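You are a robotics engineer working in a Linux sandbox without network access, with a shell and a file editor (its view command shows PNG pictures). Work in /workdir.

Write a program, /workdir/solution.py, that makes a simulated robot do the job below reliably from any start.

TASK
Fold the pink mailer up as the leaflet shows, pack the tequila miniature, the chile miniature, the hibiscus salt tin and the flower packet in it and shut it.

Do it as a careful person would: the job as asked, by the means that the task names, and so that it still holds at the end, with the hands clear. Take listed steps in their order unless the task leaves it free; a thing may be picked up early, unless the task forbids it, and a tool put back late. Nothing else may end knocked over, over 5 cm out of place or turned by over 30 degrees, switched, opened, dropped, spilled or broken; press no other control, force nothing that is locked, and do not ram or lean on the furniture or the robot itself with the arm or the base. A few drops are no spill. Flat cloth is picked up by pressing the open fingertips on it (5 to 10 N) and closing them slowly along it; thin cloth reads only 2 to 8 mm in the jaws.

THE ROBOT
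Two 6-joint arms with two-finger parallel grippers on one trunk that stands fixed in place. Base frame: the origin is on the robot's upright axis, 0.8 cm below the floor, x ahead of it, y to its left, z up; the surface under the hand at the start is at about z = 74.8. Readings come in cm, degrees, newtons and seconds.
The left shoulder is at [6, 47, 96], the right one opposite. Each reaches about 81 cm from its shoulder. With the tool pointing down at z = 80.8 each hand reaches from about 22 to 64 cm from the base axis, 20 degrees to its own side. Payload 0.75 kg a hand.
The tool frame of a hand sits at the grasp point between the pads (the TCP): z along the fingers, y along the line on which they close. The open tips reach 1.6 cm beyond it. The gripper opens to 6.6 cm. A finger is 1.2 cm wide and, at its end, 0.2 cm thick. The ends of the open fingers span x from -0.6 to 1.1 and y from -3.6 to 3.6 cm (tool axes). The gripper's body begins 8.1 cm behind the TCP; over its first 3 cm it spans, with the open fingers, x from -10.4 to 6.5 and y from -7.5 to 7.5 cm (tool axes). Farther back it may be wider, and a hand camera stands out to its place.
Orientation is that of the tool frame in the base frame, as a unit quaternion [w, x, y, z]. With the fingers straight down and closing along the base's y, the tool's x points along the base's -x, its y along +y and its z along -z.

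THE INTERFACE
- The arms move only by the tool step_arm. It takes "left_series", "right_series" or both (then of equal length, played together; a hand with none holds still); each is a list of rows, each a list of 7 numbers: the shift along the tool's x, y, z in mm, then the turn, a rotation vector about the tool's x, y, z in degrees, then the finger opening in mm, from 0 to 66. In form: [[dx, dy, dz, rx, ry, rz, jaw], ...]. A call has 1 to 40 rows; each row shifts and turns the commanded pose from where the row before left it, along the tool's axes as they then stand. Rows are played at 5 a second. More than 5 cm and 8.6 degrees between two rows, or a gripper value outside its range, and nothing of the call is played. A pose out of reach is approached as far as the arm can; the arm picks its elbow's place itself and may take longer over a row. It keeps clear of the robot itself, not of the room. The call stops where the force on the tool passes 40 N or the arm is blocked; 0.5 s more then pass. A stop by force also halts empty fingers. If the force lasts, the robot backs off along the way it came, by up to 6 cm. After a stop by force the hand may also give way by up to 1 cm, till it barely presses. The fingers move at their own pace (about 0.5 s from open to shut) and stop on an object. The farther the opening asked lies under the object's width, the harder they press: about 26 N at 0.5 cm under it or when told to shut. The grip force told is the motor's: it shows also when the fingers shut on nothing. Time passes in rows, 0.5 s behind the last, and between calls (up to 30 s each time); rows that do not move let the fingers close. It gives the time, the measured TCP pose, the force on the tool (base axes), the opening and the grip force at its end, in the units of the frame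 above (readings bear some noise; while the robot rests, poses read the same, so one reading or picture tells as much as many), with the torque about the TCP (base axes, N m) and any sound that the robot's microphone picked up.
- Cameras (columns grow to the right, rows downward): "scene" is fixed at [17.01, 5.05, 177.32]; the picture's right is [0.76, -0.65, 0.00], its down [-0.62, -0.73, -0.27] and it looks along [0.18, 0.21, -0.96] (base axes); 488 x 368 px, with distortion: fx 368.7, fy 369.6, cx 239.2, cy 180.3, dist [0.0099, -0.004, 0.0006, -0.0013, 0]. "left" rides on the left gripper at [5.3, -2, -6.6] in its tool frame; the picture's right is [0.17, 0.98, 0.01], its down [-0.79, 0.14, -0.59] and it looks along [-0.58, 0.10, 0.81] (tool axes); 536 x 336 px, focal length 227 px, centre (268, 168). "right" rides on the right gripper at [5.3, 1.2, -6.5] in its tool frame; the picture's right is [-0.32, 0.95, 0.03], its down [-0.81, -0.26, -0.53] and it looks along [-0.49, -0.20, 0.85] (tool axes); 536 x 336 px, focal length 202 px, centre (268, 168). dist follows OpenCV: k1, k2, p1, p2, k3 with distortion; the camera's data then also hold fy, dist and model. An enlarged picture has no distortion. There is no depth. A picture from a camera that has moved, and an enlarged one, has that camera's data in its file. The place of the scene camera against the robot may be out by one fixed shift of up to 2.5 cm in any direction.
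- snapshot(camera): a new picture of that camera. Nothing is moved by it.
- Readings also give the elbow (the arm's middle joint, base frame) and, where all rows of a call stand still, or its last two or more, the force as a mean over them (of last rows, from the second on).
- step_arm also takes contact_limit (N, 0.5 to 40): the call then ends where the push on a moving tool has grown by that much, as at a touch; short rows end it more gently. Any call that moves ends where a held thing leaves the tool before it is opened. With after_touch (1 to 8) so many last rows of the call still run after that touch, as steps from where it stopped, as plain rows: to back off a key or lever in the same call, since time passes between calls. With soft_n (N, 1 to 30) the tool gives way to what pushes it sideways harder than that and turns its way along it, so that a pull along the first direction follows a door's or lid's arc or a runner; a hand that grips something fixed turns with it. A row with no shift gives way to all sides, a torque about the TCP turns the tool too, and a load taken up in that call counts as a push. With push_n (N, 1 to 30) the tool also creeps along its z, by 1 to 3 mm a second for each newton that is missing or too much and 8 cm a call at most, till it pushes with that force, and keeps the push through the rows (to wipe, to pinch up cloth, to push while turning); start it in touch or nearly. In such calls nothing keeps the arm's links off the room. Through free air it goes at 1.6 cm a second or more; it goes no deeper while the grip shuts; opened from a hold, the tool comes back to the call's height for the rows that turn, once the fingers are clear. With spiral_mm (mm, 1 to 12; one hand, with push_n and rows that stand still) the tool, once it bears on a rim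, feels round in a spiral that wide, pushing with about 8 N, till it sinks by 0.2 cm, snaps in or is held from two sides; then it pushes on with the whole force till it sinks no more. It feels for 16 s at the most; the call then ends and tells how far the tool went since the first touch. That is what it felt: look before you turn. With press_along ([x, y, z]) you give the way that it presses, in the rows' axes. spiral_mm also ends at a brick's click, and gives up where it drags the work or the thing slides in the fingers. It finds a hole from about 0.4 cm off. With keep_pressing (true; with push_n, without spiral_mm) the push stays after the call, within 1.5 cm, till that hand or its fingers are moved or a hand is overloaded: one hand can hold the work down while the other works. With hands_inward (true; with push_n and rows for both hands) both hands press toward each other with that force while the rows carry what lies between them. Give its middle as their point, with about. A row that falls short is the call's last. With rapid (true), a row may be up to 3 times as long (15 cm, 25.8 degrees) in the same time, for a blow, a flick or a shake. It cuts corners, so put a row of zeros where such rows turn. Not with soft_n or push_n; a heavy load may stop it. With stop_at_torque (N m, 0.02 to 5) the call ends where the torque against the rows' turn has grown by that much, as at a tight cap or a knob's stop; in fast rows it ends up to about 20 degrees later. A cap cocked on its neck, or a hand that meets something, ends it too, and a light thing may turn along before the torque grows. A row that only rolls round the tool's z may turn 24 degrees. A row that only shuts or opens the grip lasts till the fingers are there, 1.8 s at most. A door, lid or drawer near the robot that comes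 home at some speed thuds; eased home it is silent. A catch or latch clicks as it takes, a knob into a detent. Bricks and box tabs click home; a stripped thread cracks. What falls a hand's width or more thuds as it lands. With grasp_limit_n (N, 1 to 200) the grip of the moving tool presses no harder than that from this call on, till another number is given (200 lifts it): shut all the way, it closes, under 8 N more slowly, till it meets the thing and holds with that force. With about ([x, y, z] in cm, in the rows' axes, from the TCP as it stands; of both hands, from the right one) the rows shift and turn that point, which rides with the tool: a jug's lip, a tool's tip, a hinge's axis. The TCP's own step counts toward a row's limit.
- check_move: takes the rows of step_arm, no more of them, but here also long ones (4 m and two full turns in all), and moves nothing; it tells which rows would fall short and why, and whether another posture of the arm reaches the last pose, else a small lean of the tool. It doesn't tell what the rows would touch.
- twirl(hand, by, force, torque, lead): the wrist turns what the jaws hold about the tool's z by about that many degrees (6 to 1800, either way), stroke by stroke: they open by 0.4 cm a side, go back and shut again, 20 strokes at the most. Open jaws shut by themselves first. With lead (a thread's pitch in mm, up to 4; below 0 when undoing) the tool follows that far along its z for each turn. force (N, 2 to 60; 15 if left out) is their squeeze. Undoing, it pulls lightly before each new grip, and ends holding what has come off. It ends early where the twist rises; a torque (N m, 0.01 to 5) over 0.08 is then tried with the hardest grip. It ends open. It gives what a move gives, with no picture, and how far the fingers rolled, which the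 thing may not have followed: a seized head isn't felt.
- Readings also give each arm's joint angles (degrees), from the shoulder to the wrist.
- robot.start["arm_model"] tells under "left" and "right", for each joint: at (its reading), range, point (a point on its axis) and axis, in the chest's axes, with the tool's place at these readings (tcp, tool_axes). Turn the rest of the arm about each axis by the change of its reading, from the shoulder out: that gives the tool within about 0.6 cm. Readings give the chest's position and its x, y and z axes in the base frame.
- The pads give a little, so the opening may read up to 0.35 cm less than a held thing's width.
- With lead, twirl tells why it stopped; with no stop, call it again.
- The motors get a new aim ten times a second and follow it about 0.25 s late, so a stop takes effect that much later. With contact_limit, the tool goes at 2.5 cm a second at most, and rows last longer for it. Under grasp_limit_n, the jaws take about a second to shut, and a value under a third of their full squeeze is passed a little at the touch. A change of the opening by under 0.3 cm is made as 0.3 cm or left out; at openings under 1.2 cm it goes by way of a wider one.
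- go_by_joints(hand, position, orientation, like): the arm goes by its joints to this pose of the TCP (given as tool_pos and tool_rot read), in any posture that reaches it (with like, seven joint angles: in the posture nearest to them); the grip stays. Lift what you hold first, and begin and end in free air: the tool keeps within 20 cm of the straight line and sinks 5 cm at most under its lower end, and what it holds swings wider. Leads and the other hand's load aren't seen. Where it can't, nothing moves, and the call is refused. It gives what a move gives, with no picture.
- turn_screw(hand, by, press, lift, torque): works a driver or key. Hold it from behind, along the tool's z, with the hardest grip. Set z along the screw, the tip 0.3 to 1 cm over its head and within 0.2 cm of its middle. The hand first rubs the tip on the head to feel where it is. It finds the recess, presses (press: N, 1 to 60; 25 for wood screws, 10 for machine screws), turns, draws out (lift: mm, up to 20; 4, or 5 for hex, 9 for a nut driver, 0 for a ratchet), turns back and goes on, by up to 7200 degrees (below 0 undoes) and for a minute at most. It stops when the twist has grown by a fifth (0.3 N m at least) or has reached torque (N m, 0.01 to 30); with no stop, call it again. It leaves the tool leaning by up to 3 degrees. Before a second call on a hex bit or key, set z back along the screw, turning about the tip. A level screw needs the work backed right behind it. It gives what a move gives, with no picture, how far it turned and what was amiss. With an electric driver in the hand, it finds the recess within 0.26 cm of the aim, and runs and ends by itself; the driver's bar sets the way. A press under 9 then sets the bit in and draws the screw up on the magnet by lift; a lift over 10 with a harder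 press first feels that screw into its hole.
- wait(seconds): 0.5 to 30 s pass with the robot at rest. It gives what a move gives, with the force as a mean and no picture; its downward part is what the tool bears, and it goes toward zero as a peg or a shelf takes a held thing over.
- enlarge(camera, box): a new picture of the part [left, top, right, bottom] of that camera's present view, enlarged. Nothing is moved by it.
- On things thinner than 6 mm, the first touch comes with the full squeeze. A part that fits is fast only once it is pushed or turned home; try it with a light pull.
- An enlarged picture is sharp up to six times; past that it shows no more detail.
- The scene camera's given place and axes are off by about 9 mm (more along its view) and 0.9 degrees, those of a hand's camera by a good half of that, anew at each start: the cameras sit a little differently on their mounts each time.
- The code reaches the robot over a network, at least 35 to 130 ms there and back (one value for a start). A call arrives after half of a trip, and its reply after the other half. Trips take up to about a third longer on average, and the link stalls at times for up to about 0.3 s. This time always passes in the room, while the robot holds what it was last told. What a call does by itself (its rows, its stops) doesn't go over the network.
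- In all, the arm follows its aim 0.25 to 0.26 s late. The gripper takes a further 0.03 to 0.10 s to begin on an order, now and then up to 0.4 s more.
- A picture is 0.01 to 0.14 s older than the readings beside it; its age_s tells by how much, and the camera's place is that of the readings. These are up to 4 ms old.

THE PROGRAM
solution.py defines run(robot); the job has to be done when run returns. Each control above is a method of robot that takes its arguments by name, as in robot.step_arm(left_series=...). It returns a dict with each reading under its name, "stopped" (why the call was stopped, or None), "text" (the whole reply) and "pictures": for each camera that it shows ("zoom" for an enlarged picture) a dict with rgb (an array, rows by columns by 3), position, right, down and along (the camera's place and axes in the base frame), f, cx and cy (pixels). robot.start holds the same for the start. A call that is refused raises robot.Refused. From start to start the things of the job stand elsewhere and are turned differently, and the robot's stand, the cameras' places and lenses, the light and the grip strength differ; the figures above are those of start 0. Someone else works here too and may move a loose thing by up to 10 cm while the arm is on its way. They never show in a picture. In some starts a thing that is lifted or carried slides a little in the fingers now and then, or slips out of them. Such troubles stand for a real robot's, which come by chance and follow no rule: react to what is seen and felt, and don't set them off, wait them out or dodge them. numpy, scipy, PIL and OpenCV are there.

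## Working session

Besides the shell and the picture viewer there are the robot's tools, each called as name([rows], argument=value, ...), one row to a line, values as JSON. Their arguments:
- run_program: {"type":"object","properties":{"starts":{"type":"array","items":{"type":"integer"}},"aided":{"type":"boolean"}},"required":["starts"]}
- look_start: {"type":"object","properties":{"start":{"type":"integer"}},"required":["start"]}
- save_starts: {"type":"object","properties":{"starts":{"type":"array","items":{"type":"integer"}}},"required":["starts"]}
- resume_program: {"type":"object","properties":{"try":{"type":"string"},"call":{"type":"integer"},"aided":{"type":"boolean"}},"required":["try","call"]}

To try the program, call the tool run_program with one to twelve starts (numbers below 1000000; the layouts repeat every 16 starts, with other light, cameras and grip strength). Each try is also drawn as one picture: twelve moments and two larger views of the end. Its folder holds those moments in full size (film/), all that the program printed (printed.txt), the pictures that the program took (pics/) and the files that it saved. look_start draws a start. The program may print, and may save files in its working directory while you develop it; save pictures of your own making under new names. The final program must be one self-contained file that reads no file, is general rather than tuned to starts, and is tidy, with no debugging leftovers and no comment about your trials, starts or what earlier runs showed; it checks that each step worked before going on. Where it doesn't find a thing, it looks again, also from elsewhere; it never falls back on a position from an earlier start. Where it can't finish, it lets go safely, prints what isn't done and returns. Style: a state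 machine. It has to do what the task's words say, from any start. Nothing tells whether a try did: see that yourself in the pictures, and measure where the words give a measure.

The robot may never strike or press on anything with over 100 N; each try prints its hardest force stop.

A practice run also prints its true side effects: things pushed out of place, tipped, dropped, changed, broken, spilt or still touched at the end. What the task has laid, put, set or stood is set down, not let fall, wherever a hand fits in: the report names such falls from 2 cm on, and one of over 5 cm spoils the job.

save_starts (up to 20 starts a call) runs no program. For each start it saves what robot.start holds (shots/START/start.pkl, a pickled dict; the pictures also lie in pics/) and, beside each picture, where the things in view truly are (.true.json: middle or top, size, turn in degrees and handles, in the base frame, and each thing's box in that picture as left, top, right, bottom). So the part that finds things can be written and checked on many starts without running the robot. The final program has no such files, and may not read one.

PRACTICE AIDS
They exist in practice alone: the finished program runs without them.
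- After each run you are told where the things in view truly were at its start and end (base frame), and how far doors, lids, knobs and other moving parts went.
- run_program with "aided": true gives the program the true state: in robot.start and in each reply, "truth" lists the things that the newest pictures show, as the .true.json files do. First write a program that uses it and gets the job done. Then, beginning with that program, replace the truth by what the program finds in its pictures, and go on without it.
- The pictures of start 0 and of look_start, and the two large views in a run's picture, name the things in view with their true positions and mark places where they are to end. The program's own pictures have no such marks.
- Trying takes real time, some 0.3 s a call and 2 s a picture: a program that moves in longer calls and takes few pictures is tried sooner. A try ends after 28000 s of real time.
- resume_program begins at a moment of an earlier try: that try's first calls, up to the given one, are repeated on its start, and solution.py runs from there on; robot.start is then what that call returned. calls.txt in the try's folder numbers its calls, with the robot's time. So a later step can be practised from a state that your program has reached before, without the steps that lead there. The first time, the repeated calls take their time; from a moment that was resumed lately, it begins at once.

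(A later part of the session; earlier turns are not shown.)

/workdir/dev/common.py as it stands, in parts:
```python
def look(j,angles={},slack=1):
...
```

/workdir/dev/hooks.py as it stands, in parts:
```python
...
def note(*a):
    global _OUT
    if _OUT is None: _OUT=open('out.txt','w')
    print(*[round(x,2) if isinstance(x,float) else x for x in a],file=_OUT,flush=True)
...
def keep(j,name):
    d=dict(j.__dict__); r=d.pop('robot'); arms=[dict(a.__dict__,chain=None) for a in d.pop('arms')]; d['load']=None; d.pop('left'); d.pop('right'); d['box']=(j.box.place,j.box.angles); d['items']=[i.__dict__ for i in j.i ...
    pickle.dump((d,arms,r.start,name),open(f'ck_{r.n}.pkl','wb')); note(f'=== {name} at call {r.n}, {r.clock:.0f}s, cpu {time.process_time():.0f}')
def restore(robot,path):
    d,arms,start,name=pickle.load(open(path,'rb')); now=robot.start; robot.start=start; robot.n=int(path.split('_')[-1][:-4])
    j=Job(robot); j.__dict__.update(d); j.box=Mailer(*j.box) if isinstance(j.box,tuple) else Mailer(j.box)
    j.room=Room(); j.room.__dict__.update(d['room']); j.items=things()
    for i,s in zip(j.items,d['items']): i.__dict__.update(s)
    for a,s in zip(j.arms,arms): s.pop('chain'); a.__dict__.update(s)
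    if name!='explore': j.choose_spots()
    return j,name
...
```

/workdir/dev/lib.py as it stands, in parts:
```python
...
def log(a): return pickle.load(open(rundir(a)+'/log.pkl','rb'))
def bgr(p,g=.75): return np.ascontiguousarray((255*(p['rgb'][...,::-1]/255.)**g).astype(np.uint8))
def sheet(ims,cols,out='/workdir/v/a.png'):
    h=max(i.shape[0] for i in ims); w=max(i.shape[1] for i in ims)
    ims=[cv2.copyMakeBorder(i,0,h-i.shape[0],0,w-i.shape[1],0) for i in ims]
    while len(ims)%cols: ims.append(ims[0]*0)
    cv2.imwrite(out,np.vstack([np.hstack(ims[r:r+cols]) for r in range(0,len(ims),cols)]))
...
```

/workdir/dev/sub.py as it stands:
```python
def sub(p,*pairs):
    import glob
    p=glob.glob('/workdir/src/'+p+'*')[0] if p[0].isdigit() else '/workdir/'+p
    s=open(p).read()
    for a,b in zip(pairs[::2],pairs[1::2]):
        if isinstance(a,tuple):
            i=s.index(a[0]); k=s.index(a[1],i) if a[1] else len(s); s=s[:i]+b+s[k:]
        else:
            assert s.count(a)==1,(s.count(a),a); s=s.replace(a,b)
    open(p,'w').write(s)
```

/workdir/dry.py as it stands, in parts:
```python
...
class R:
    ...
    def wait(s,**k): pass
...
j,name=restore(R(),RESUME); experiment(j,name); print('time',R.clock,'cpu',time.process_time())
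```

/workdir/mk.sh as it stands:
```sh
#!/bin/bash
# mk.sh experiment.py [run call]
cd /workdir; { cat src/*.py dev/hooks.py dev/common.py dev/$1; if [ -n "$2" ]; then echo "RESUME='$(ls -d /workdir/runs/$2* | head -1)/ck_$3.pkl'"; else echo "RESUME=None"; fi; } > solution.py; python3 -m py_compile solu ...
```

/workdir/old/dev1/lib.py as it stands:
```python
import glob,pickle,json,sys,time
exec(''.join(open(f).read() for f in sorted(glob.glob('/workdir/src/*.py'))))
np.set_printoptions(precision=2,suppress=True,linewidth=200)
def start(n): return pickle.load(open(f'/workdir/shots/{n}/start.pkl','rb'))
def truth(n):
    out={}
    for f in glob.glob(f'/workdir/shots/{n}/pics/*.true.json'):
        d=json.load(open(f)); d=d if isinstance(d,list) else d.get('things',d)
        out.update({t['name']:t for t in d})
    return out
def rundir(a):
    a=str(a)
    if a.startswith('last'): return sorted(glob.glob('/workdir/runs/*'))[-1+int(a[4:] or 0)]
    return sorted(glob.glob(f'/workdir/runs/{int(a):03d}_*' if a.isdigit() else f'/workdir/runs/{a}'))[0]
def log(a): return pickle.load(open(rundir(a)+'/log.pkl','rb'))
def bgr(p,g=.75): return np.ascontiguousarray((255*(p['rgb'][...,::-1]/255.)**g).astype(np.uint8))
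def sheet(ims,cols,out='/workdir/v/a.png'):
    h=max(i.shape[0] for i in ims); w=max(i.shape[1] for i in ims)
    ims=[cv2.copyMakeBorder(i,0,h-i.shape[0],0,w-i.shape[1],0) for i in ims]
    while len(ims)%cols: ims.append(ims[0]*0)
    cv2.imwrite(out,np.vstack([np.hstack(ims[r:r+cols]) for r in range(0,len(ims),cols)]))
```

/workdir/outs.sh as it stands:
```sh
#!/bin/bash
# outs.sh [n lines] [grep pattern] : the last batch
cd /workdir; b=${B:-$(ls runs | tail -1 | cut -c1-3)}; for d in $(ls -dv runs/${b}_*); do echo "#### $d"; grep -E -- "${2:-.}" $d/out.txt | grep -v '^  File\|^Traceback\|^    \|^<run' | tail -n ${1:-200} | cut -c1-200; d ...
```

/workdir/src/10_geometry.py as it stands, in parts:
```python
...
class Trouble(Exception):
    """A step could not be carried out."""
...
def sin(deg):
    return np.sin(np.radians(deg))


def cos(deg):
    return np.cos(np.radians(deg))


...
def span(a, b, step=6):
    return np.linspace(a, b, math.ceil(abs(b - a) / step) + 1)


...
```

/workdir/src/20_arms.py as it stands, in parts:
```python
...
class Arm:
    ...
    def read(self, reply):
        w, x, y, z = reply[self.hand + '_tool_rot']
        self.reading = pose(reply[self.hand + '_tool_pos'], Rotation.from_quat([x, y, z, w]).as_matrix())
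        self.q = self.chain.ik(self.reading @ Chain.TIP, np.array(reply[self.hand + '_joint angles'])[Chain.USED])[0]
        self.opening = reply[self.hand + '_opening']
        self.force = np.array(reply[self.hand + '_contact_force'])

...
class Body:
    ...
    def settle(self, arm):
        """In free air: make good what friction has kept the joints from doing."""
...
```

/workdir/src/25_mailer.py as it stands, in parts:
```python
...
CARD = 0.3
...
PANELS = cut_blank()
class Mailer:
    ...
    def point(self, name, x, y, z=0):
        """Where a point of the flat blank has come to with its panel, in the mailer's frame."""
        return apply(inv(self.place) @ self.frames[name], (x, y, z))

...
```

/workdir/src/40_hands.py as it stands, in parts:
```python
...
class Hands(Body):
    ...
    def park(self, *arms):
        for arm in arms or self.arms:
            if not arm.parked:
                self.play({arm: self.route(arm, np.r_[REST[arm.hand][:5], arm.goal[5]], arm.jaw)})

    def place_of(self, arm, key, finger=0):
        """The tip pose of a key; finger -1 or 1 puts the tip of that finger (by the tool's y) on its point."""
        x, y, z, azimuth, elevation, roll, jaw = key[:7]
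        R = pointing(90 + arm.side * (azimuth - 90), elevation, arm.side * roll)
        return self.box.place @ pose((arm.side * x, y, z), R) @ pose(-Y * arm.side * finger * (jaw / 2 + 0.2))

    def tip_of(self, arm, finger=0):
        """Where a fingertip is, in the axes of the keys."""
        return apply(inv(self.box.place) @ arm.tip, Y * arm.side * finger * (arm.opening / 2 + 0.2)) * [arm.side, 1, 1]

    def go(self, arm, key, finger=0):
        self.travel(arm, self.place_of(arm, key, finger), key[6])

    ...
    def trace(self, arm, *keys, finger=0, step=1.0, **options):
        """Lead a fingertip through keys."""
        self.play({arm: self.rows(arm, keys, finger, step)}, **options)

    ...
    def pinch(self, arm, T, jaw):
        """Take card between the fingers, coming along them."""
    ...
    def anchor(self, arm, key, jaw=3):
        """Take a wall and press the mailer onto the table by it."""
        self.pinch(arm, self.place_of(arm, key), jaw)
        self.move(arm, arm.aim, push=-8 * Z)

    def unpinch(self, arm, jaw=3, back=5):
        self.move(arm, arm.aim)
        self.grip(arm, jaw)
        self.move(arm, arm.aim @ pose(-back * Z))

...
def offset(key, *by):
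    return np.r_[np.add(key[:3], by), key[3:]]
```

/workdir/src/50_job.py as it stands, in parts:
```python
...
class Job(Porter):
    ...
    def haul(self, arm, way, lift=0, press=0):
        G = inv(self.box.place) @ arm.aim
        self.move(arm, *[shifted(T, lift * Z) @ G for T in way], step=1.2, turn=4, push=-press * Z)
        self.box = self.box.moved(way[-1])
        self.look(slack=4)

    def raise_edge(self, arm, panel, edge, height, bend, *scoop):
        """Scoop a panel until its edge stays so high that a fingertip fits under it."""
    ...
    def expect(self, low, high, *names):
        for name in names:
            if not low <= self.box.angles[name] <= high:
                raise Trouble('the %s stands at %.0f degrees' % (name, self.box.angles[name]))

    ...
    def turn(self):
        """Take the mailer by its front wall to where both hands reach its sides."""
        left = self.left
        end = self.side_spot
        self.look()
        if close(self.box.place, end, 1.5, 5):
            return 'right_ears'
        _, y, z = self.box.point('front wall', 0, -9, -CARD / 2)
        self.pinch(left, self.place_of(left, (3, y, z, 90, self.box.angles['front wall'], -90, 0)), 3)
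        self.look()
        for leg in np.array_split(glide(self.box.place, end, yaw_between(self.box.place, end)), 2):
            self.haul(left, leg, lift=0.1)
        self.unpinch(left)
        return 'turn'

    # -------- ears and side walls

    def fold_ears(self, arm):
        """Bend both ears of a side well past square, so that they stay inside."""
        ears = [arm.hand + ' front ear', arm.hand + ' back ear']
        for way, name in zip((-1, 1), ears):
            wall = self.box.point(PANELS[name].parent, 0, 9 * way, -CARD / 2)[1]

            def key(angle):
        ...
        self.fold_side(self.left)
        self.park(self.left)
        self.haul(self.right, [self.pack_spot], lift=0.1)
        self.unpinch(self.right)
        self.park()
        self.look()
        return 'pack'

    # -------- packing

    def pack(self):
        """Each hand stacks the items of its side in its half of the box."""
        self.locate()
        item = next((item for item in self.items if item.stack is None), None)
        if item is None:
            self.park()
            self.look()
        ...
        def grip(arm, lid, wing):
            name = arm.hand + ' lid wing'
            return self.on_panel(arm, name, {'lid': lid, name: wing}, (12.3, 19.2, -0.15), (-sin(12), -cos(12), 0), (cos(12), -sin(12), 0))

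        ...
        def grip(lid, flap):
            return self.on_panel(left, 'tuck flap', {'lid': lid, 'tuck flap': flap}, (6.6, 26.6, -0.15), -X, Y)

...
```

run_program(starts=[1,3,5,14], aided=true)

```text
start 1: the program ran to its end; ended at 668 s after 431 calls; force stops 0; side effects: kit box back is still touched; picture: runs/066_start1/film.png
truly, at the start (base frame, cm): pink mailer middle [30.9, 24.3, 75.1], turned -102.0 degrees; tequila miniature middle [36.8, -13.8, 75.8], turned 98.0 degrees; pink mailer inside top [31.3, 24.2, 75.3], turned -102.0 degrees; chile miniature middle [43.0, -0.8, 75.8], turned -175.0 degrees; hibiscus salt tin middle [32.1, 51.8, 75.8], turned 100.0 degrees; flower packet middle [39.8, 55.1, 75.9], turned 7.0 degrees; pink mailer right inner wall middle [26.9, 5.1, 75.1], turned to 0.0 degrees (shut 90.0, open 0.0); pink mailer right back ear middle [37.1, 10.6, 75.1], turned to 0.0 degrees (shut 90.0, open 0.0); pink mailer right wall top middle [27.6, 8.4, 75.1], turned to 0.0 degrees (shut 90.0, open 0.0); pink mailer right outer wall middle [28.3, 11.7, 75.1], turned to -0.0 degrees (shut 90.0, open 0.0); pink mailer right lid wing middle [46.1, 9.9, 75.1], turned to 0.0 degrees (shut 90.0, open 0.0); pink mailer right front ear middle [19.8, 14.3, 75.1], turned to -0.0 degrees (shut 90.0, open 0.0); pink mailer back wall middle [39.7, 22.4, 75.1], turned to -0.0 degrees (shut 90.0, open 0.0); pink mailer lid middle [48.3, 20.6, 75.1], turned to -0.0 degrees (shut 90.0, open 0.0); pink mailer left wall top middle [34.3, 40.2, 75.1], turned to 0.0 degrees (shut 90.0, open 0.0); pink mailer left inner wall middle [35.0, 43.5, 75.1], turned to 0.0 degrees (shut 90.0, open 0.0)
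truly, at the end (base frame, cm): pink mailer middle [34.5, 12.1, 75.1], turned -91.0 degrees; tequila miniature middle [25.2, -13.8, 75.8], turned 6.0 degrees; pink mailer inside top [34.9, 12.1, 75.3], turned -91.0 degrees; chile miniature middle [55.2, -13.3, 75.8], turned -147.0 degrees; hibiscus salt tin middle [32.1, 51.8, 75.8], turned 100.0 degrees; pink mailer left back ear middle [40.6, 24.1, 78.0], turned to -0.7 degrees (shut 90.0, open 0.0); pink mailer right inner wall middle [34.4, -7.5, 75.8], turned to -1.4 degrees (shut 90.0, open 0.0); pink mailer left lid wing middle [40.6, 23.0, 87.1], turned to 0.6 degrees (shut 90.0, open 0.0); pink mailer right wall top middle [34.4, -4.2, 75.2], turned to 11.5 degrees (shut 90.0, open 0.0); pink mailer left outer wall middle [34.7, 25.0, 75.1], turned to 0.1 degrees (shut 90.0, open 0.0); pink mailer back wall middle [40.4, 12.0, 78.2], turned to 90.7 degrees (shut 90.0, open 0.0); pink mailer left wall top middle [34.7, 28.4, 75.1], turned to 0.5 degrees (shut 90.0, open 0.0); pink mailer lid middle [40.5, 12.0, 87.0], turned to -1.8 degrees (shut 90.0, open 0.0); pink mailer right outer wall middle [34.4, -0.8, 75.1], turned to 0.0 degrees (shut 90.0, open 0.0); pink mailer right back ear middle [37.8, 1.7, 78.0], turned to 70.5 degrees (shut 90.0, open 0.0); pink mailer left front ear middle [28.3, 24.2, 78.0], turned to -1.0 degrees (shut 90.0, open 0.0)
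truly, parts that move: pink mailer right inner wall turns from 90 (shut) to 0 (open) degrees: 0 at the start, -3.3 to 0.3 on the way, -1.4 at the end; pink mailer right back ear turns from 90 (shut) to 0 (open) degrees: 0 at the start, -11.7 to 119 on the way, 70.5 at the end; pink mailer right wall top turns from 90 (shut) to 0 (open) degrees: 0 at the start, -0.4 to 11.5 on the way, 11.5 at the end; pink mailer right outer wall turns from 90 (shut) to 0 (open) degrees: -0 at the start, -0 to 0.5 on the way, 0 at the end; pink mailer right lid wing turns from 90 (shut) to 0 (open) degrees: 0 at the start, 0 to 1.2 on the way, 0.6 at the end; pink mailer right front ear turns from 90 (shut) to 0 (open) degrees: -0 at the start, -3.8 to 142.6 on the way, 84.9 at the end; pink mailer back wall turns from 90 (shut) to 0 (open) degrees: -0 at the start, -0.4 to 141.6 on the way, 90.7 at the end; pink mailer lid turns from 90 (shut) to 0 (open) degrees: -0 at the start, -19.9 to 28.7 on the way, -1.8 at the end

start 3: the program ran to its end; ended at 512 s after 336 calls; force stops 0; side effects: kit box back is still touched; kit box left dust is still touched; kit box right side is still touched; kit box right inner is still touched; picture: runs/066_start3/film.png
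truly, at the start (base frame, cm): pink mailer middle [50.9, 17.7, 73.8], turned 103.0 degrees; tequila miniature middle [49.1, -16.7, 74.5], turned -115.0 degrees; pink mailer inside top [50.5, 17.6, 73.9], turned 103.0 degrees; chile miniature middle [52.7, 48.9, 74.5], turned 49.0 degrees; hibiscus salt tin middle [28.5, 49.0, 74.6], turned 166.0 degrees; flower packet middle [29.7, -12.2, 74.5], turned -89.0 degrees; pink mailer right inner wall middle [46.7, 36.8, 73.8], turned to 0.0 degrees (shut 90.0, open 0.0); pink mailer right wall top middle [47.4, 33.6, 73.8], turned to 0.0 degrees (shut 90.0, open 0.0); pink mailer right outer wall middle [48.1, 30.3, 73.8], turned to -0.0 degrees (shut 90.0, open 0.0); pink mailer right back ear middle [39.7, 27.6, 73.8], turned to 0.0 degrees (shut 90.0, open 0.0); pink mailer right front ear middle [56.9, 31.4, 73.8], turned to -0.0 degrees (shut 90.0, open 0.0); pink mailer right lid wing middle [31.1, 24.5, 73.8], turned to 0.0 degrees (shut 90.0, open 0.0); pink mailer left lid wing middle [35.9, 3.1, 73.8], turned to 0.0 degrees (shut 90.0, open 0.0); pink mailer tuck flap middle [25.4, 12.0, 73.8], turned to -0.0 degrees (shut 90.0, open 0.0); pink mailer lid middle [33.6, 13.8, 73.8], turned to -0.0 degrees (shut 90.0, open 0.0); pink mailer back wall middle [42.2, 15.7, 73.8], turned to -0.0 degrees (shut 90.0, open 0.0)
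truly, at the end (base frame, cm): pink mailer middle [34.8, 8.9, 73.8], turned -90.0 degrees; tequila miniature middle [48.9, -18.3, 74.5], turned -85.0 degrees; pink mailer inside top [35.2, 8.9, 74.0], turned -90.0 degrees; chile miniature middle [52.7, 48.9, 74.5], turned 49.0 degrees; hibiscus salt tin middle [28.5, 49.0, 74.6], turned 166.0 degrees; flower packet middle [58.1, -24.1, 74.5], turned -1.0 degrees; pink mailer right inner wall middle [34.8, 1.2, 77.4], turned to 68.7 degrees (shut 90.0, open 0.0); pink mailer right outer wall middle [34.8, -0.9, 76.9], turned to 90.1 degrees (shut 90.0, open 0.0); pink mailer right wall top middle [34.8, -0.6, 79.9], turned to 82.3 degrees (shut 90.0, open 0.0); pink mailer right front ear middle [31.2, -0.6, 77.0], turned to 89.7 degrees (shut 90.0, open 0.0); pink mailer left back ear middle [40.7, 21.0, 76.7], turned to -0.6 degrees (shut 90.0, open 0.0); pink mailer right back ear middle [38.1, -0.6, 76.7], turned to 89.7 degrees (shut 90.0, open 0.0); pink mailer left lid wing middle [40.7, 19.9, 85.7], turned to 2.4 degrees (shut 90.0, open 0.0); pink mailer back wall middle [40.7, 8.9, 76.9], turned to 90.1 degrees (shut 90.0, open 0.0); pink mailer left outer wall middle [34.7, 21.8, 73.8], turned to 0.0 degrees (shut 90.0, open 0.0); pink mailer front wall middle [28.5, 8.9, 76.8], turned to 83.9 degrees (shut 90.0, open 0.0)
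truly, parts that move: pink mailer right inner wall turns from 90 (shut) to 0 (open) degrees: 0 at the start, -1.6 to 82.6 on the way, 68.7 at the end; pink mailer right wall top turns from 90 (shut) to 0 (open) degrees: 0 at the start, 0 to 92 on the way, 82.3 at the end; pink mailer right outer wall turns from 90 (shut) to 0 (open) degrees: -0 at the start, -0 to 90.4 on the way, 90.1 at the end; pink mailer right back ear turns from 90 (shut) to 0 (open) degrees: 0 at the start, -12.2 to 131 on the way, 89.7 at the end; pink mailer right front ear turns from 90 (shut) to 0 (open) degrees: -0 at the start, -6.5 to 142.1 on the way, 89.7 at the end; pink mailer right lid wing turns from 90 (shut) to 0 (open) degrees: 0 at the start, 0 to 0 on the way, -0 at the end; pink mailer left lid wing turns from 90 (shut) to 0 (open) degrees: 0 at the start, -0.2 to 5.3 on the way, 2.4 at the end; pink mailer tuck flap turns from 90 (shut) to 0 (open) degrees: -0 at the start, -11.1 to 7.7 on the way, -1.4 at the end

start 5: the program ran to its end; ended at 564 s after 370 calls; force stops 0; side effects: kit box back is still touched; kit box left dust is still touched; picture: runs/066_start5/film.png
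truly, at the start (base frame, cm): pink mailer middle [35.3, 15.9, 74.5], turned -137.0 degrees; tequila miniature middle [23.3, -16.3, 75.3], turned -89.0 degrees; pink mailer inside top [35.6, 15.7, 74.6], turned -137.0 degrees; chile miniature middle [29.8, 41.2, 75.3], turned -125.0 degrees; hibiscus salt tin middle [46.4, 44.7, 75.2], turned -153.0 degrees; flower packet middle [48.7, -14.7, 75.3], turned -135.0 degrees; pink mailer left front ear middle [38.2, 30.6, 74.5], turned to -0.0 degrees (shut 90.0, open 0.0); pink mailer right back ear middle [32.4, 1.3, 74.5], turned to 0.0 degrees (shut 90.0, open 0.0); pink mailer left outer wall middle [44.8, 24.7, 74.5], turned to -0.0 degrees (shut 90.0, open 0.0); pink mailer right wall top middle [23.3, 4.9, 74.5], turned to 0.0 degrees (shut 90.0, open 0.0); pink mailer right outer wall middle [25.8, 7.2, 74.5], turned to -0.0 degrees (shut 90.0, open 0.0); pink mailer left wall top middle [47.3, 27.0, 74.5], turned to 0.0 degrees (shut 90.0, open 0.0); pink mailer right inner wall middle [20.9, 2.7, 74.5], turned to 0.0 degrees (shut 90.0, open 0.0); pink mailer left inner wall middle [49.7, 29.2, 74.5], turned to 0.0 degrees (shut 90.0, open 0.0); pink mailer front wall middle [29.3, 22.5, 74.5], turned to 0.0 degrees (shut 90.0, open 0.0); pink mailer right lid wing middle [39.3, -4.6, 74.5], turned to 0.0 degrees (shut 90.0, open 0.0)
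truly, at the end (base frame, cm): pink mailer middle [34.7, 9.4, 74.5], turned -91.0 degrees; tequila miniature middle [23.3, -16.3, 75.3], turned -89.0 degrees; pink mailer inside top [35.1, 9.4, 74.6], turned -91.0 degrees; chile miniature middle [26.7, 45.9, 75.3], turned -62.0 degrees; hibiscus salt tin middle [46.4, 44.7, 75.2], turned -153.0 degrees; flower packet middle [47.8, -17.9, 75.3], turned 135.0 degrees; pink mailer left back ear middle [41.1, 21.4, 77.4], turned to -4.1 degrees (shut 90.0, open 0.0); pink mailer right inner wall middle [34.2, -10.1, 75.3], turned to -1.4 degrees (shut 90.0, open 0.0); pink mailer left lid wing middle [41.5, 20.2, 86.4], turned to 1.7 degrees (shut 90.0, open 0.0); pink mailer right wall top middle [34.2, -6.8, 74.6], turned to 13.2 degrees (shut 90.0, open 0.0); pink mailer back wall middle [40.6, 9.3, 77.5], turned to 89.9 degrees (shut 90.0, open 0.0); pink mailer left outer wall middle [35.0, 22.3, 74.5], turned to 0.0 degrees (shut 90.0, open 0.0); pink mailer right outer wall middle [34.3, -3.5, 74.5], turned to 0.3 degrees (shut 90.0, open 0.0); pink mailer lid middle [41.3, 9.2, 86.3], turned to -6.9 degrees (shut 90.0, open 0.0); pink mailer left wall top middle [35.1, 25.7, 74.5], turned to -0.0 degrees (shut 90.0, open 0.0); pink mailer right back ear middle [37.8, -0.9, 77.4], turned to 73.8 degrees (shut 90.0, open 0.0)
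truly, parts that move: pink mailer left front ear turns from 90 (shut) to 0 (open) degrees: -0 at the start, -11 to 0.1 on the way, -0.4 at the end; pink mailer right back ear turns from 90 (shut) to 0 (open) degrees: 0 at the start, -17.8 to 124.3 on the way, 73.8 at the end; pink mailer left outer wall turns from 90 (shut) to 0 (open) degrees: -0 at the start, -0 to 0.6 on the way, 0 at the end; pink mailer right wall top turns from 90 (shut) to 0 (open) degrees: 0 at the start, 0 to 13.2 on the way, 13.2 at the end; pink mailer right outer wall turns from 90 (shut) to 0 (open) degrees: -0 at the start, -0 to 0.4 on the way, 0.3 at the end; pink mailer left wall top turns from 90 (shut) to 0 (open) degrees: 0 at the start, 0 to 0 on the way, -0 at the end; pink mailer right inner wall turns from 90 (shut) to 0 (open) degrees: 0 at the start, -3.4 to 0 on the way, -1.4 at the end; pink mailer left inner wall turns from 90 (shut) to 0 (open) degrees: 0 at the start, 0 to 0 on the way, -0 at the end

start 14: the program ran to its end; ended at 504 s after 328 calls; force stops 0; side effects: kit box front is still touched; kit box right back ear is still touched; kit box right front ear is still touched; picture: runs/066_start14/film.png
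truly, at the start (base frame, cm): pink mailer middle [34.9, 19.8, 74.2], turned -85.0 degrees; tequila miniature middle [38.5, -9.8, 74.9], turned -103.0 degrees; pink mailer inside top [35.3, 19.8, 74.3], turned -85.0 degrees; chile miniature middle [27.8, -14.3, 74.9], turned 0.0 degrees; hibiscus salt tin middle [51.9, 41.4, 75.0], turned 97.0 degrees; flower packet middle [33.3, 49.5, 75.0], turned 95.0 degrees; pink mailer right front ear middle [27.1, 7.0, 74.2], turned to -0.0 degrees (shut 90.0, open 0.0); pink mailer right inner wall middle [36.5, 0.3, 74.2], turned to 0.0 degrees (shut 90.0, open 0.0); pink mailer right wall top middle [36.2, 3.6, 74.2], turned to 0.0 degrees (shut 90.0, open 0.0); pink mailer right outer wall middle [36.0, 7.0, 74.2], turned to -0.0 degrees (shut 90.0, open 0.0); pink mailer right back ear middle [44.7, 8.5, 74.2], turned to 0.0 degrees (shut 90.0, open 0.0); pink mailer front wall middle [26.0, 19.1, 74.2], turned to 0.0 degrees (shut 90.0, open 0.0); pink mailer left inner wall middle [33.3, 39.4, 74.2], turned to 0.0 degrees (shut 90.0, open 0.0); pink mailer left wall top middle [33.6, 36.0, 74.2], turned to 0.0 degrees (shut 90.0, open 0.0); pink mailer left outer wall middle [33.9, 32.7, 74.2], turned to -0.0 degrees (shut 90.0, open 0.0); pink mailer left back ear middle [42.7, 32.6, 74.2], turned to 0.0 degrees (shut 90.0, open 0.0)
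truly, at the end (base frame, cm): pink mailer middle [33.9, 8.1, 74.2], turned -96.0 degrees; tequila miniature middle [45.8, -17.8, 74.9], turned -67.0 degrees; pink mailer inside top [34.3, 8.0, 74.3], turned -96.0 degrees; chile miniature middle [55.0, -14.8, 74.9], turned 29.0 degrees; flower packet middle [33.3, 49.5, 75.0], turned 95.0 degrees; pink mailer right back ear middle [37.7, -4.1, 77.3], turned to 31.3 degrees (shut 90.0, open 0.0); pink mailer right outer wall middle [32.6, -4.8, 74.2], turned to 0.0 degrees (shut 90.0, open 0.0); pink mailer right wall top middle [32.2, -8.1, 74.2], turned to 0.6 degrees (shut 90.0, open 0.0); pink mailer front wall middle [28.0, 8.7, 77.2], turned to 89.4 degrees (shut 90.0, open 0.0); pink mailer right front ear middle [28.5, -2.9, 77.1], turned to 40.9 degrees (shut 90.0, open 0.0); pink mailer right inner wall middle [31.9, -11.4, 74.2], turned to 0.4 degrees (shut 90.0, open 0.0); pink mailer left front ear middle [29.2, 20.7, 77.1], turned to -0.6 degrees (shut 90.0, open 0.0); pink mailer left outer wall middle [35.2, 20.9, 74.2], turned to 0.3 degrees (shut 90.0, open 0.0); pink mailer right lid wing middle [40.9, -3.6, 85.9], turned to -1.4 degrees (shut 90.0, open 0.0); pink mailer left wall top middle [35.5, 24.3, 74.2], turned to 0.0 degrees (shut 90.0, open 0.0); pink mailer back wall middle [40.2, 7.4, 77.2], turned to 81.2 degrees (shut 90.0, open 0.0)
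truly, parts that move: pink mailer right front ear turns from 90 (shut) to 0 (open) degrees: -0 at the start, -7.9 to 92.4 on the way, 40.9 at the end; pink mailer right inner wall turns from 90 (shut) to 0 (open) degrees: 0 at the start, 0 to 0.4 on the way, 0.4 at the end; pink mailer right wall top turns from 90 (shut) to 0 (open) degrees: 0 at the start, 0 to 0.6 on the way, 0.6 at the end; pink mailer right outer wall turns from 90 (shut) to 0 (open) degrees: -0 at the start, -0 to 0.3 on the way, 0 at the end; pink mailer right back ear turns from 90 (shut) to 0 (open) degrees: 0 at the start, -11 to 31.8 on the way, 31.3 at the end; pink mailer front wall turns from 90 (shut) to 0 (open) degrees: 0 at the start, 0 to 140.1 on the way, 89.4 at the end; pink mailer left inner wall turns from 90 (shut) to 0 (open) degrees: 0 at the start, 0 to 0 on the way, 0 at the end; pink mailer left wall top turns from 90 (shut) to 0 (open) degrees: 0 at the start, 0 to 0 on the way, 0 at the end
```

```bash
cd /workdir && sed -i "s/grep -v '^  File\\\\|^Traceback\\\\|\\\\^\\\\^\\\\^'/grep -v '^  File\\\\|^Traceback\\\\|^    \\\\|^<run'/" outs.sh && cat outs.sh | tail -1 && ./outs.sh 28 '^[^ ]|^  [^c]|clicks'
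```

```text
cd /workdir; b=${B:-$(ls runs | tail -1 | cut -c1-3)}; for d in $(ls -dv runs/${b}_*); do echo "#### $d"; grep -E -- "${2:-.}" $d/out.txt | grep -v '^  File\|^Traceback\|^    \|^<run' | tail -n ${1:-200} | cut -c1-200; done; date +%H:%M
#### runs/066_start1
[375] raise_edge: ROW=-0 RWT=4 | [-0.4 -0.2 -1.3]
  land [-0.4  -0.02]
  land [-0.39 -0.24]
  edge [ 0.03 -0.24]
  seat [ 0.04 -0.25]
  up [5.34 8.82] -1.1
[389] raise_edge: ROW=0 | [-0.  -0.  -0.1]
  land [-0.45 -0.02]
  land [-0.45 -0.12]
  edge [ 0.04 -0.23]
  seat [ 0.05 -0.23]
  up [5.2  8.91] -0.94
[403] raise_edge: ROW=-0 RWT=8 | [ 0.  -0.2 -0.3]
  land [-0.49 -0.04]
  land [-0.46 -0.05]
  land [-0.45 -0.05]
  edge [-0.13 -0.06]
  seat [-0.12 -0.06]
  up [5.31 8.81] -1.09
[416] raise_edge: ROW=-0 | [-0.   0.1  0.4]
  land [-0.66 -0.26]
  edge [ 0.04 -0.26]
  seat [ 0.05 -0.27]
  up [5.34 8.78] -1.14
[428] raise_edge: ROW=0 | [ 0.1 -0.1 -0. ]
TROUBLE right_side the right inner wall does not come up
[431] experiment:  | [ 0.  0. -0.]
BW=91 LID=-2 RBE=70 RIW=-1 RWT=12
#### runs/066_start3
[266] right_ears: FW=83 | [0.1 0.1 0.3]
=== right_side at call 266, 420s, cpu 16
  pinch 0.22
[276] right_side: BW=90 | [0.  0.7 1.8]
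  land [-0.36 -0.13]
  edge [-0.05 -0.15]
  seat [-0.05 -0.14]
  up [5.47 8.83] -1.17
[286] raise_edge: LLW=2 ROW=0 | [-0.5 -0.  -1.4]
  land [-0.25 -0.15]
  edge [-0.2  -0.13]
  edge [-0.07 -0.15]
  seat [-0.08 -0.15]
  up [5.43 8.87] -1.11
[298] raise_edge: ROW=0 RWT=3 | [ 0.  -0.2 -0.4]
  land [-0.26 -0.12]
  edge [-0.08 -0.13]
  seat [-0.07 -0.14]
  up [5.16 9.04] -0.81
[311] raise_edge: ROW=9 RWT=6 | [-0.  -0.2 -0.5]
[316] fold_side: ROW=44 RWT=18 RIW=8 | [-0.1  0.1  0.3]
[320] fold_side: RFE=90 RBE=90 ROW=90 RWT=77 RIW=14 | [ 0.1 -0.1 -0.1]
  wall 1.92
  wall 1.89
  wall 1.8
TROUBLE right_side the right inner wall does not go down
[336] experiment: RWT=82 RIW=69 | [ 0.4 -0.4 -0.1]
BW=90 FW=84 LLW=2 RBE=90 RFE=90 RIW=69 ROW=90 RWT=82
#### runs/066_start5
  seat [-0.04 -0.26]
  up [5.46 8.6 ] -1.35
[320] raise_edge: ROW=0 RWT=3 | [-0.4 -0.1 -1.1]
  land [-0.35 -0.24]
  edge [-0.14 -0.24]
  seat [-0.14 -0.25]
  up [5.51 8.64] -1.35
[331] raise_edge: ROW=0 RWT=6 | [ 0.1 -0.2 -0.5]
  land [-0.47 -0.22]
  edge [-0.13 -0.2 ]
  seat [-0.12 -0.21]
  up [5.31 8.84] -1.07
[341] raise_edge: ROW=0 RWT=9 | [-0.1 -0.3 -1. ]
  land [-0.54 -0.05]
  land [-0.53 -0.08]
  land [-0.5  -0.08]
  edge [-0.   -0.07]
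  seat [ 0.07 -0.06]
  up [5.42 8.58] -1.34
[354] raise_edge: ROW=0 | [0.1 0.1 0.3]
  land [-0.38 -0.27]
  edge [-0.1  -0.22]
  seat [-0.1  -0.23]
  up [5.35 8.59] -1.28
[367] raise_edge: ROW=0 RWT=13 | [-0.1 -0.2 -0.7]
TROUBLE right_side the right inner wall does not come up
[370] experiment:  | [ 0. -0.  0.]
BW=90 LBE=-4 LLW=2 LID=-7 RBE=74 RIW=-1 RWT=13
#### runs/066_start14
  edge [-0.32 -0.22]
  edge [-0.31 -0.18]
  edge [-0.31 -0.18]
  seat [-0.3  -0.26]
  up [2.08 3.93] -0.5
[246] raise_edge: FW=24 | [ 0.  0. -0.]
[251] front_wall: FW=136 LFE=-2 RFE=-2 | [-0.  -0.   0.1]
=== back_wall at call 252, 363s, cpu 17
[256] back_wall:  | [-0.  0.  0.]
[262] back_wall: BW=39 LID=14 LFE=-6 RFE=-6 | [-0.  0.  0.]
[271] back_wall: FW=84 BW=81 LID=-3 TF=-1 LFE=-1 RFE=-1 | [-0.1  1.4 -0.1]
=== turn at call 273, 426s, cpu 18
[276] turn:  | [ 0. -0. -0.]
  pinch 0.18
[285] turn:  | [-0.   0.1 -0. ]
[289] haul: BW=78 | [0.  0.1 0.1]
[293] haul:  | [-0.2  0.1  0.1]
=== turn at call 296, 450s, cpu 18
[299] turn:  | [-0.  0. -0.]
=== right_ears at call 299, 450s, cpu 18
  pinch 0.18
[309] right_ears: FW=89 | [ 0.3  0.3 -0.1]
[314] fold_ears: RFE=60 | [-0.  0.  0.]
[319] fold_ears: BW=94 RBE=32 | [ 0.4 -1.  -3.8]
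[325] fold_ears: RFE=41 RBE=31 | [ 0.3 -0.5 -2. ]
TROUBLE right_ears the right front ear stands at 41 degrees
[328] experiment:  | [-0.   0.   0.1]
FW=89 RBE=31 RFE=41 RLW=-1
06:49
```

```bash
cd /workdir && python3 - <<'EOF'
exec(open('/workdir/dev/lib.py').read())
ims=[]
for r,idx in (('066_start3',(-3,-2,-1)),('066_start14',(-9,-8,-7))):
    L=log(r)
    for i in idx:
        im=bgr(L[i]['pic']); k=min(500/im.shape[1],340/im.shape[0]); ims.append(cv2.resize(im,None,fx=k,fy=k))
sheet(ims,3)
EOF
grep -h "pinch\|open" runs/04[5-9]_*/out.txt runs/05[0-3]_*/out.txt | cut -c1-200 | head -20
```

```text
[215 400s] pinched: l [-4.1 -5.9  2.5] e[-0.2 -0.1 -0. ] r [ 9.4 -1.1  1. ] e[-0.1 -0.1 -0.3] | BW=74 FW=90 RBE=76 RFE=91 RIW=20 | [34.3, 9.2, 74.4] -89.0 0
[242 425s] pinched: l [-4.1 -5.9  2.6] e[-0.1  0.1  0.1] r [ 8.5 -0.9  3. ] e[-1.   0.1  1.7] | BW=76 FW=90 RBE=89 RFE=90 RIW=116 ROW=90 RWT=28 | [34.3, 9.1, 74.4] -89.0 0
[241 425s] pinched: l [-4.1 -5.9  2.6] e[-0.1  0.1  0.1] r [ 8.9 -0.2  3. ] e[-0.6  0.3  1.5] | BW=78 FW=90 RBE=89 RFE=90 RIW=114 ROW=90 RWT=42 | [34.3, 9.2, 74.4] -89.0 0
[253 443s] pinched: l [-7.4  6.   4.3] e[-0.3  0.4  0.1] r [ 9.  -1.4  2.2] e[-0.5  0.1  0.7] | BW=89 FW=85 LID=-6 RBE=90 RFE=89 RIW=72 ROW=89 RWT=91 | [34.0, 9.5, 74.4] -91.0 0
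   r 4.76 open 4.99 [1.1 1.  5. ]
   r 4.58 open 3.31 [ 5.4  9.2 -1.1]
[243 444s] pinch 0 90: l [-7.4  6.   4.3] e[-0.3  0.3  0.1] r [ 9.  -1.3  2. ] e[-0.5  0.2  0.7] | BW=89 FW=85 LID=-5 RBE=90 RFE=89 RIW=74 ROW=89 RWT=90 | [34.0, 9.5, 74.4] -91.0 0
   r 4.12 open 2.03 [5.  9.9 0.6]
[249 448s] pinch 0.4 90: l [-7.3  6.   4.3] e[-0.2  0.3  0.1] r [ 9.3 -1.4  2.1] e[-0.3  0.1  0.4] | BW=89 FW=84 LID=-6 RBE=90 RFE=90 RIW=84 ROW=90 RWT=83 | [33.9, 9.3, 74.4] -91.0 0
   r 3.97 open 1.83 [5.6 8.8 0.6]
[255 453s] pinch 0.8 90: l [-7.5  6.1  4.3] e[-0.2  0.3  0.1] r [ 9.6 -1.4  2.3] e[0.1 0.1 0.1] | BW=89 FW=84 LID=-5 RBE=90 RFE=90 RIW=104 ROW=90 RWT=76 | [33.9, 9.4, 74.4] -91.0 0
   r 3.65 open 0.82 [ 0.4  1.2 -0.2]
   r 2.1 open 3.04 [ 0.3  0.2 -4.2]
   open 3.04 [ 1.9 -3.1  4.3]
[338 570s] pinch 2.3: l [-9.  -1.4  2.7] e[0.5 0.1 0.4] r [ 9.5 -1.5  2.8] e[ 0.6  0.3 -0.2] | FW=89 LFE=90 LIW=68 LOW=89 LWT=94 RBE=90 RFE=90 RIW=99 ROW=90 RWT=82 | [34.2, 8.6, 74.4] -90.0 0
   open 1.91 [ 4.2 -7.9 -0.3]
[344 574s] pinch 2.6: l [-9.2 -1.6  2.9] e[ 0.4 -0.1  0.3] r [ 9.4 -1.5  2.9] e[ 0.4  0.3 -0.1] | FW=89 LFE=90 LIW=78 LOW=89 LWT=87 RBE=90 RFE=90 RIW=98 ROW=90 RWT=83 | [34.2, 8.8, 74.6] -90.0 1
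   open 1.83 [ 4.9 -8.5 -3.4]
[350 579s] pinch 2.9: l [-9.5 -1.6  3. ] e[ 0.  -0.1  0.1] r [ 9.6 -1.6  2.9] e[ 0.4  0.2 -0.1] | FW=88 LFE=90 LIW=105 LOW=90 LWT=76 RBE=90 RFE=90 RIW=97 ROW=90 RWT=83 | [34.2, 8.9, 74.7] -91.0 2
   open 0.86 [ 3.7 -5.9 -4.3]
```

View /workdir/v/a.png

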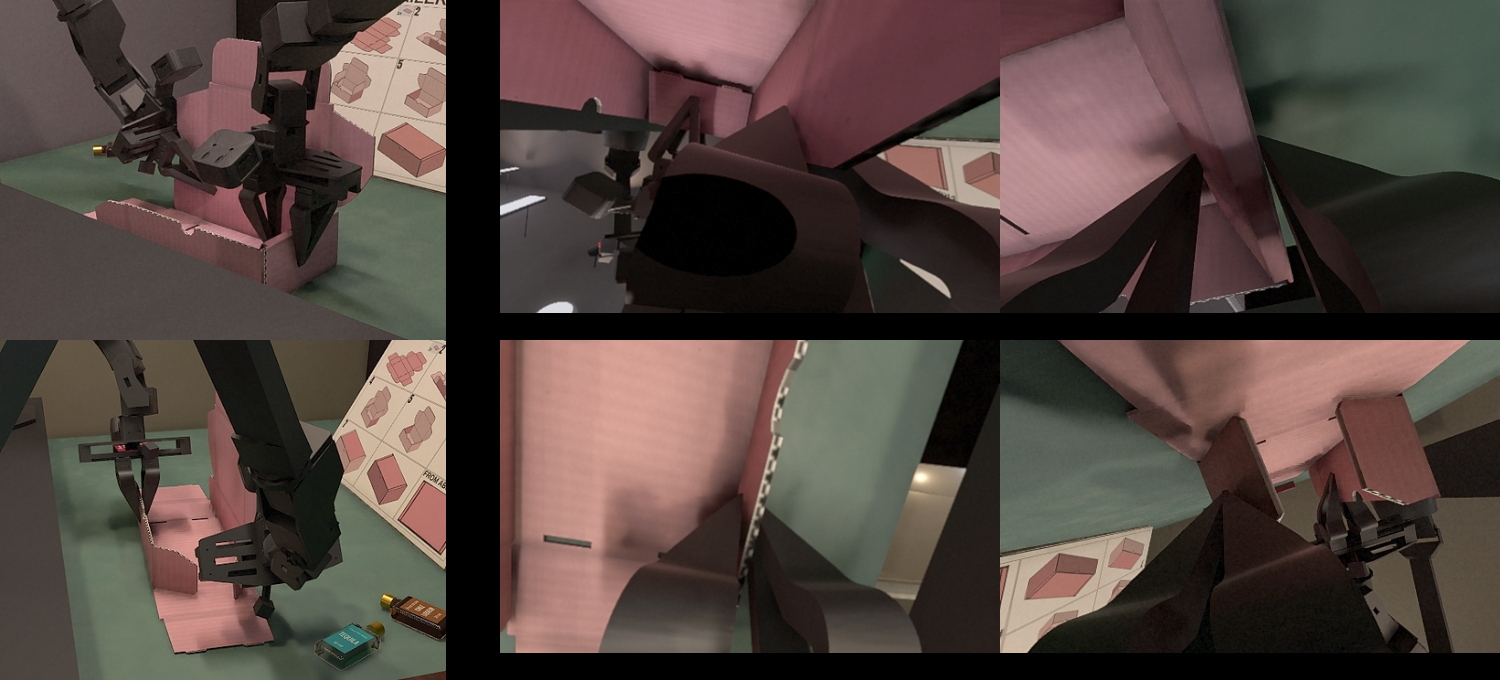

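```bash
cd /workdir && python3 - <<'EOF'
exec(open('dev/sub.py').read())
sub('50',("    # -------- ears and side walls","    # -------- packing"),'''    # -------- ears and side walls: first the right ones, then the left ones, while the other hand holds the mailer

    def names(self, *parts):
        return [self.worker.hand + ' ' + part for part in parts]

    def fold_ear(self, part, way, azimuths, elevation):
        """Bend an ear well past square, so that it stays inside."""
        name, = self.names(part)
        wall = self.box.point(PANELS[name].parent, 0, 9 * way, -CARD / 2)[1]

        def key(angle, force=0):
            off = np.interp(angle, (0, 60), (0.7, 0.3))
            return (9.5 + 4 * cos(angle) + off * sin(angle), wall - way * (4 * sin(angle) - off * cos(angle)), 3,
                    np.interp(angle, (0, 70, 135), azimuths), elevation, 0, 0, -force * sin(angle), -way * force * cos(angle), 0)

        self.go(self.worker, offset(key(-18), 3, 0, 1))
        self.trace(self.worker, *[key(a, np.clip(a / 60, 0, 2)) for a in span(-18, 138, 12)])
        self.wait(15)
        self.trace(self.worker, key(138), key(110), offset(key(80), 3.5, 0, 0))
        self.look({name: 78})
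        self.expect(60, 120, name)

    def front_ear(self):
        if self.worker is self.right:
            self.anchor(self.left, (4, -5.9, 2.5, 180, 70, 180, 0))
            self.look({'front wall': 90})
        self.fold_ear('front ear', -1, (185, 172, 168), 50)
        return 'back_ear'

    def back_ear(self):
        left = self.left
        if self.worker is self.right:
            self.unpinch(left)
            self.look({'front wall': 85})
            self.pinch(left, self.place_of(left, (7.5, 7, 4.2, 180, 32, 0, 0)), 6)
            self.trace(left, (7.5, 6.1, 4.2, 180, 32, 0, 0, 0, 0, -8))
            self.look({'back wall': 88})
        self.fold_ear('back ear', 1, (205, 180, 158), 35)
        return 'raise_side'

    @staticmethod
    def side_key(x, z, elevation=90, roll=-90, jaw=0, force=0):
        return x, -1.5, z, 180, elevation, roll, jaw, 0, 0, -force

    def roll_key(self, angle, radius):
        """One fingertip on the inner wall, the other finger beside the outer wall."""
        x = 9.2 + radius * cos(angle) + 0.3 * sin(angle)
        return self.side_key(x, 5.9 + radius * sin(angle) - 0.2 * cos(angle), jaw=10.1 - x)

    def raise_side(self):
        """Raise the outer wall against the ears and lay the inner wall over them."""
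        arm, key = self.worker, self.side_key
        outer, top, inner = self.names('outer wall', 'wall top', 'inner wall')

        def under(angle):
            radius = np.interp(angle, (0, 24), (11.2, 10.3))
            return key(9.87 + radius * cos(angle), 0.1 + radius * sin(angle), np.interp(angle, (0, 20), (55, 45)), 0)

        self.raise_edge(arm, inner, (arm.side * 22.7, 0), 1.7, {top: 22}, (16.1, 0), 6.6, 180, -90 * arm.side, 58, 10)
        self.go(arm, key(23.6, 2, 62, 0), -1)
        self.trace(arm, key(23.2, 0.1, 60, 0), *[under(a) for a in span(0, 52)], finger=-1)
        self.look({outer: 42})
        self.expect(25, 90, outer)
        self.trace(arm, under(52), key(10, 8.2, 55, 0), key(8.3, 7.3, 70, -30), key(7, 6.3, 85, -70), key(5.5, 6.2, jaw=2), self.roll_key(180, 4.5), finger=-1)
        self.look({outer: 90, top: 78, inner: 15, **dict.fromkeys(self.names('front ear', 'back ear'), 90)})
        return 'roll_side'

    def roll_side(self):
        """Squeeze the inner wall down against the outer one and press its tabs into the slots."""
        arm, key = self.worker, self.side_key
        top, inner = self.names('wall top', 'inner wall')
        self.trace(arm, *[self.roll_key(a, 4.8) for a in span(180, 240, 8)], finger=-1)
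        self.heard = ''
        for _ in range(8):
            self.trace(arm, self.roll_key(240, R0), key(*K1, jaw=0.9), finger=-1)
            self.grip(arm, 0)
            note('  wall', arm.opening, self.tip_of(arm))
            self.look()
            if arm.opening < 1.3:
                break
            self.grip(arm, 2.8)
        else:
            raise Trouble('the %s does not go down' % inner)
        self.grip(arm, 3)
        self.trace(arm, key(9.5, 3, jaw=3), key(9.5, 8, jaw=3))
        self.look({top: 80, inner: 98, 'front wall': 88, 'back wall': 90})
        self.trace(arm, key(9.3, 8), key(9.3, 6.6))
        self.settle(arm)
        self.trace(arm, key(9.3, 6.3, force=3), key(9.3, 6.1, force=8), key(9.3, 6.1, force=8), key(9.3, 6.1, force=15))
        self.trace(arm, key(9.3, 6.3), key(9.3, 9))
        self.look()
        note('  clicks', self.heard.count('click'))
        if self.box.point(inner, arm.side * 22.7, 0)[0] * arm.side < 8.7:
            raise Trouble('the tabs of the %s are not home' % inner)
        return 'change_hands' if arm is self.right else 'shift_box'

    def change_hands(self):
        self.anchor(self.right, self.side_key(9.5, 3))
        self.unpinch(self.left)
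        self.trace(self.left, (19, 5.9, 10, 180, 32, 0, 3))
        self.worker = self.left
        self.look()
        return 'front_ear'

    def shift_box(self):
        self.park(self.left)
        self.haul(self.right, [self.pack_spot], lift=0.1)
        self.unpinch(self.right)
        self.park()
        self.look()
        return 'pack'

''',"            return 'right_ears'","            self.worker = self.right\n            return 'front_ear'")
sub('dev/hooks.py',"d['load']=None;","d['load']=None; d['worker']=getattr(d.get('worker'),'hand','right');","    if name!='explore'","    j.worker=getattr(j,d.get('worker','right'))\n    if name!='explore'")
EOF
cat > dev/x30.py <<'EOF'
FIRST='front_ear'; R0=4.8; K1=(8.9,2.6,84)
EOF
./mk.sh x30.py 066_start14 299; ./dry.py -q | grep fold_ear; grep "===" runs/066_start3/out.txt | tail -3
```

```text
fold_ear:1550 trace r n=17 [ 57  37 102  76  14 -92] mailer:fing -0.1@16 q5 14
fold_ear:1552 trace r n=9 [  48   31  114   91   21 -117] mailer:fing -0.1@0 q5 14
fold_ear:1550 trace r n=17 [  52   42  103  144   23 -156] mailer:fing -0.1@16
fold_ear:1552 trace r n=9 [  39   39  110  106   39 -143] mailer:fing -0.1@0
fold_ear:1550 trace l n=17 [  38   23  133  108   26 -143] mailer:fing -0.1@16
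fold_ear:1552 trace l n=9 [  23   21  138   94   33 -146] mailer:fing -0.1@0
fold_ear:1550 trace l n=17 [  31   31  131  133   42 -164] mailer:fing -0.0@16
fold_ear:1552 trace l n=9 [  13   32  129   92   52 -157] mailer:fing -0.0@0
=== turn at call 231, 364s, cpu 15
=== right_ears at call 234, 364s, cpu 15
=== right_side at call 266, 420s, cpu 16Traceback (most recent call last):
  File "/workdir/./dry.py", line 33, in <module>
    j,name=restore(R(),RESUME); experiment(j,name); print('time',R.clock,'cpu',time.process_time())
                                ~~~~~~~~~~^^^^^^^^
  File "<string>", line 1865, in experiment
  File "<string>", line 1670, in pack
  File "<string>", line 1247, in ferry
Trouble: there is no clear way for the tequila miniature
```

resume_program(try="066_start14", call=299, aided=true)

```text
start 14: the program ran to its end; ended at 593 s after 84 calls; force stops 0; side effects: kit box back is still touched; kit box left dust is still touched; kit box right inner is still touched; picture: runs/067_start14/film.png
truly, at the start (base frame, cm): pink mailer middle [34.9, 19.8, 74.2], turned -85.0 degrees; tequila miniature middle [38.5, -9.8, 74.9], turned -103.0 degrees; pink mailer inside top [35.3, 19.8, 74.3], turned -85.0 degrees; chile miniature middle [27.8, -14.3, 74.9], turned 0.0 degrees; hibiscus salt tin middle [51.9, 41.4, 75.0], turned 97.0 degrees; flower packet middle [33.3, 49.5, 75.0], turned 95.0 degrees; pink mailer right front ear middle [27.1, 7.0, 74.2], turned to -0.0 degrees (shut 90.0, open 0.0); pink mailer right inner wall middle [36.5, 0.3, 74.2], turned to 0.0 degrees (shut 90.0, open 0.0); pink mailer right wall top middle [36.2, 3.6, 74.2], turned to 0.0 degrees (shut 90.0, open 0.0); pink mailer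 right outer wall middle [36.0, 7.0, 74.2], turned to -0.0 degrees (shut 90.0, open 0.0); pink mailer right back ear middle [44.7, 8.5, 74.2], turned to 0.0 degrees (shut 90.0, open 0.0); pink mailer front wall middle [26.0, 19.1, 74.2], turned to 0.0 degrees (shut 90.0, open 0.0); pink mailer left inner wall middle [33.3, 39.4, 74.2], turned to 0.0 degrees (shut 90.0, open 0.0); pink mailer left wall top middle [33.6, 36.0, 74.2], turned to 0.0 degrees (shut 90.0, open 0.0); pink mailer left outer wall middle [33.9, 32.7, 74.2], turned to -0.0 degrees (shut 90.0, open 0.0); pink mailer left back ear middle [42.7, 32.6, 74.2], turned to 0.0 degrees (shut 90.0, open 0.0)
truly, at the end (base frame, cm): pink mailer middle [35.6, 9.4, 74.2], turned -91.0 degrees; tequila miniature middle [45.8, -17.8, 74.9], turned -67.0 degrees; pink mailer inside top [36.0, 9.4, 74.3], turned -91.0 degrees; chile miniature middle [55.0, -14.8, 74.9], turned 29.0 degrees; flower packet middle [33.3, 49.5, 75.0], turned 95.0 degrees; pink mailer right inner wall middle [35.5, -0.2, 82.3], turned to 16.9 degrees (shut 90.0, open 0.0); pink mailer left back ear middle [41.7, 21.4, 77.1], turned to -0.6 degrees (shut 90.0, open 0.0); pink mailer right wall top middle [35.5, -2.7, 80.1], turned to 56.3 degrees (shut 90.0, open 0.0); pink mailer left lid wing middle [41.9, 20.2, 86.1], turned to 1.7 degrees (shut 90.0, open 0.0); pink mailer right front ear middle [31.9, 0.0, 77.4], turned to 91.7 degrees (shut 90.0, open 0.0); pink mailer right outer wall middle [35.5, -1.7, 77.0], turned to 67.1 degrees (shut 90.0, open 0.0); pink mailer right lid wing middle [41.7, -1.7, 86.1], turned to 0.0 degrees (shut 90.0, open 0.0); pink mailer left outer wall middle [35.8, 22.3, 74.2], turned to -0.0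 degrees (shut 90.0, open 0.0); pink mailer back wall middle [41.5, 9.3, 77.3], turned to 90.2 degrees (shut 90.0, open 0.0); pink mailer right back ear middle [38.8, -0.3, 77.1], turned to 88.1 degrees (shut 90.0, open 0.0); pink mailer left wall top middle [35.9, 25.7, 74.2], turned to -0.0 degrees (shut 90.0, open 0.0)
truly, parts that move: pink mailer right front ear turns from 90 (shut) to 0 (open) degrees: -0 at the start, -7.9 to 153.6 on the way, 91.7 at the end; pink mailer right inner wall turns from 90 (shut) to 0 (open) degrees: 0 at the start, 0 to 34.7 on the way, 16.9 at the end; pink mailer right wall top turns from 90 (shut) to 0 (open) degrees: 0 at the start, 0 to 85.4 on the way, 56.3 at the end; pink mailer right outer wall turns from 90 (shut) to 0 (open) degrees: -0 at the start, -0 to 91.1 on the way, 67.1 at the end; pink mailer right back ear turns from 90 (shut) to 0 (open) degrees: 0 at the start, -11 to 144.9 on the way, 88.1 at the end; pink mailer front wall turns from 90 (shut) to 0 (open) degrees: 0 at the start, 0 to 140.1 on the way, 83.7 at the end; pink mailer left inner wall turns from 90 (shut) to 0 (open) degrees: 0 at the start, 0 to 0 on the way, 0 at the end; pink mailer left wall top turns from 90 (shut) to 0 (open) degrees: 0 at the start, 0 to 0 on the way, -0 at the end
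```

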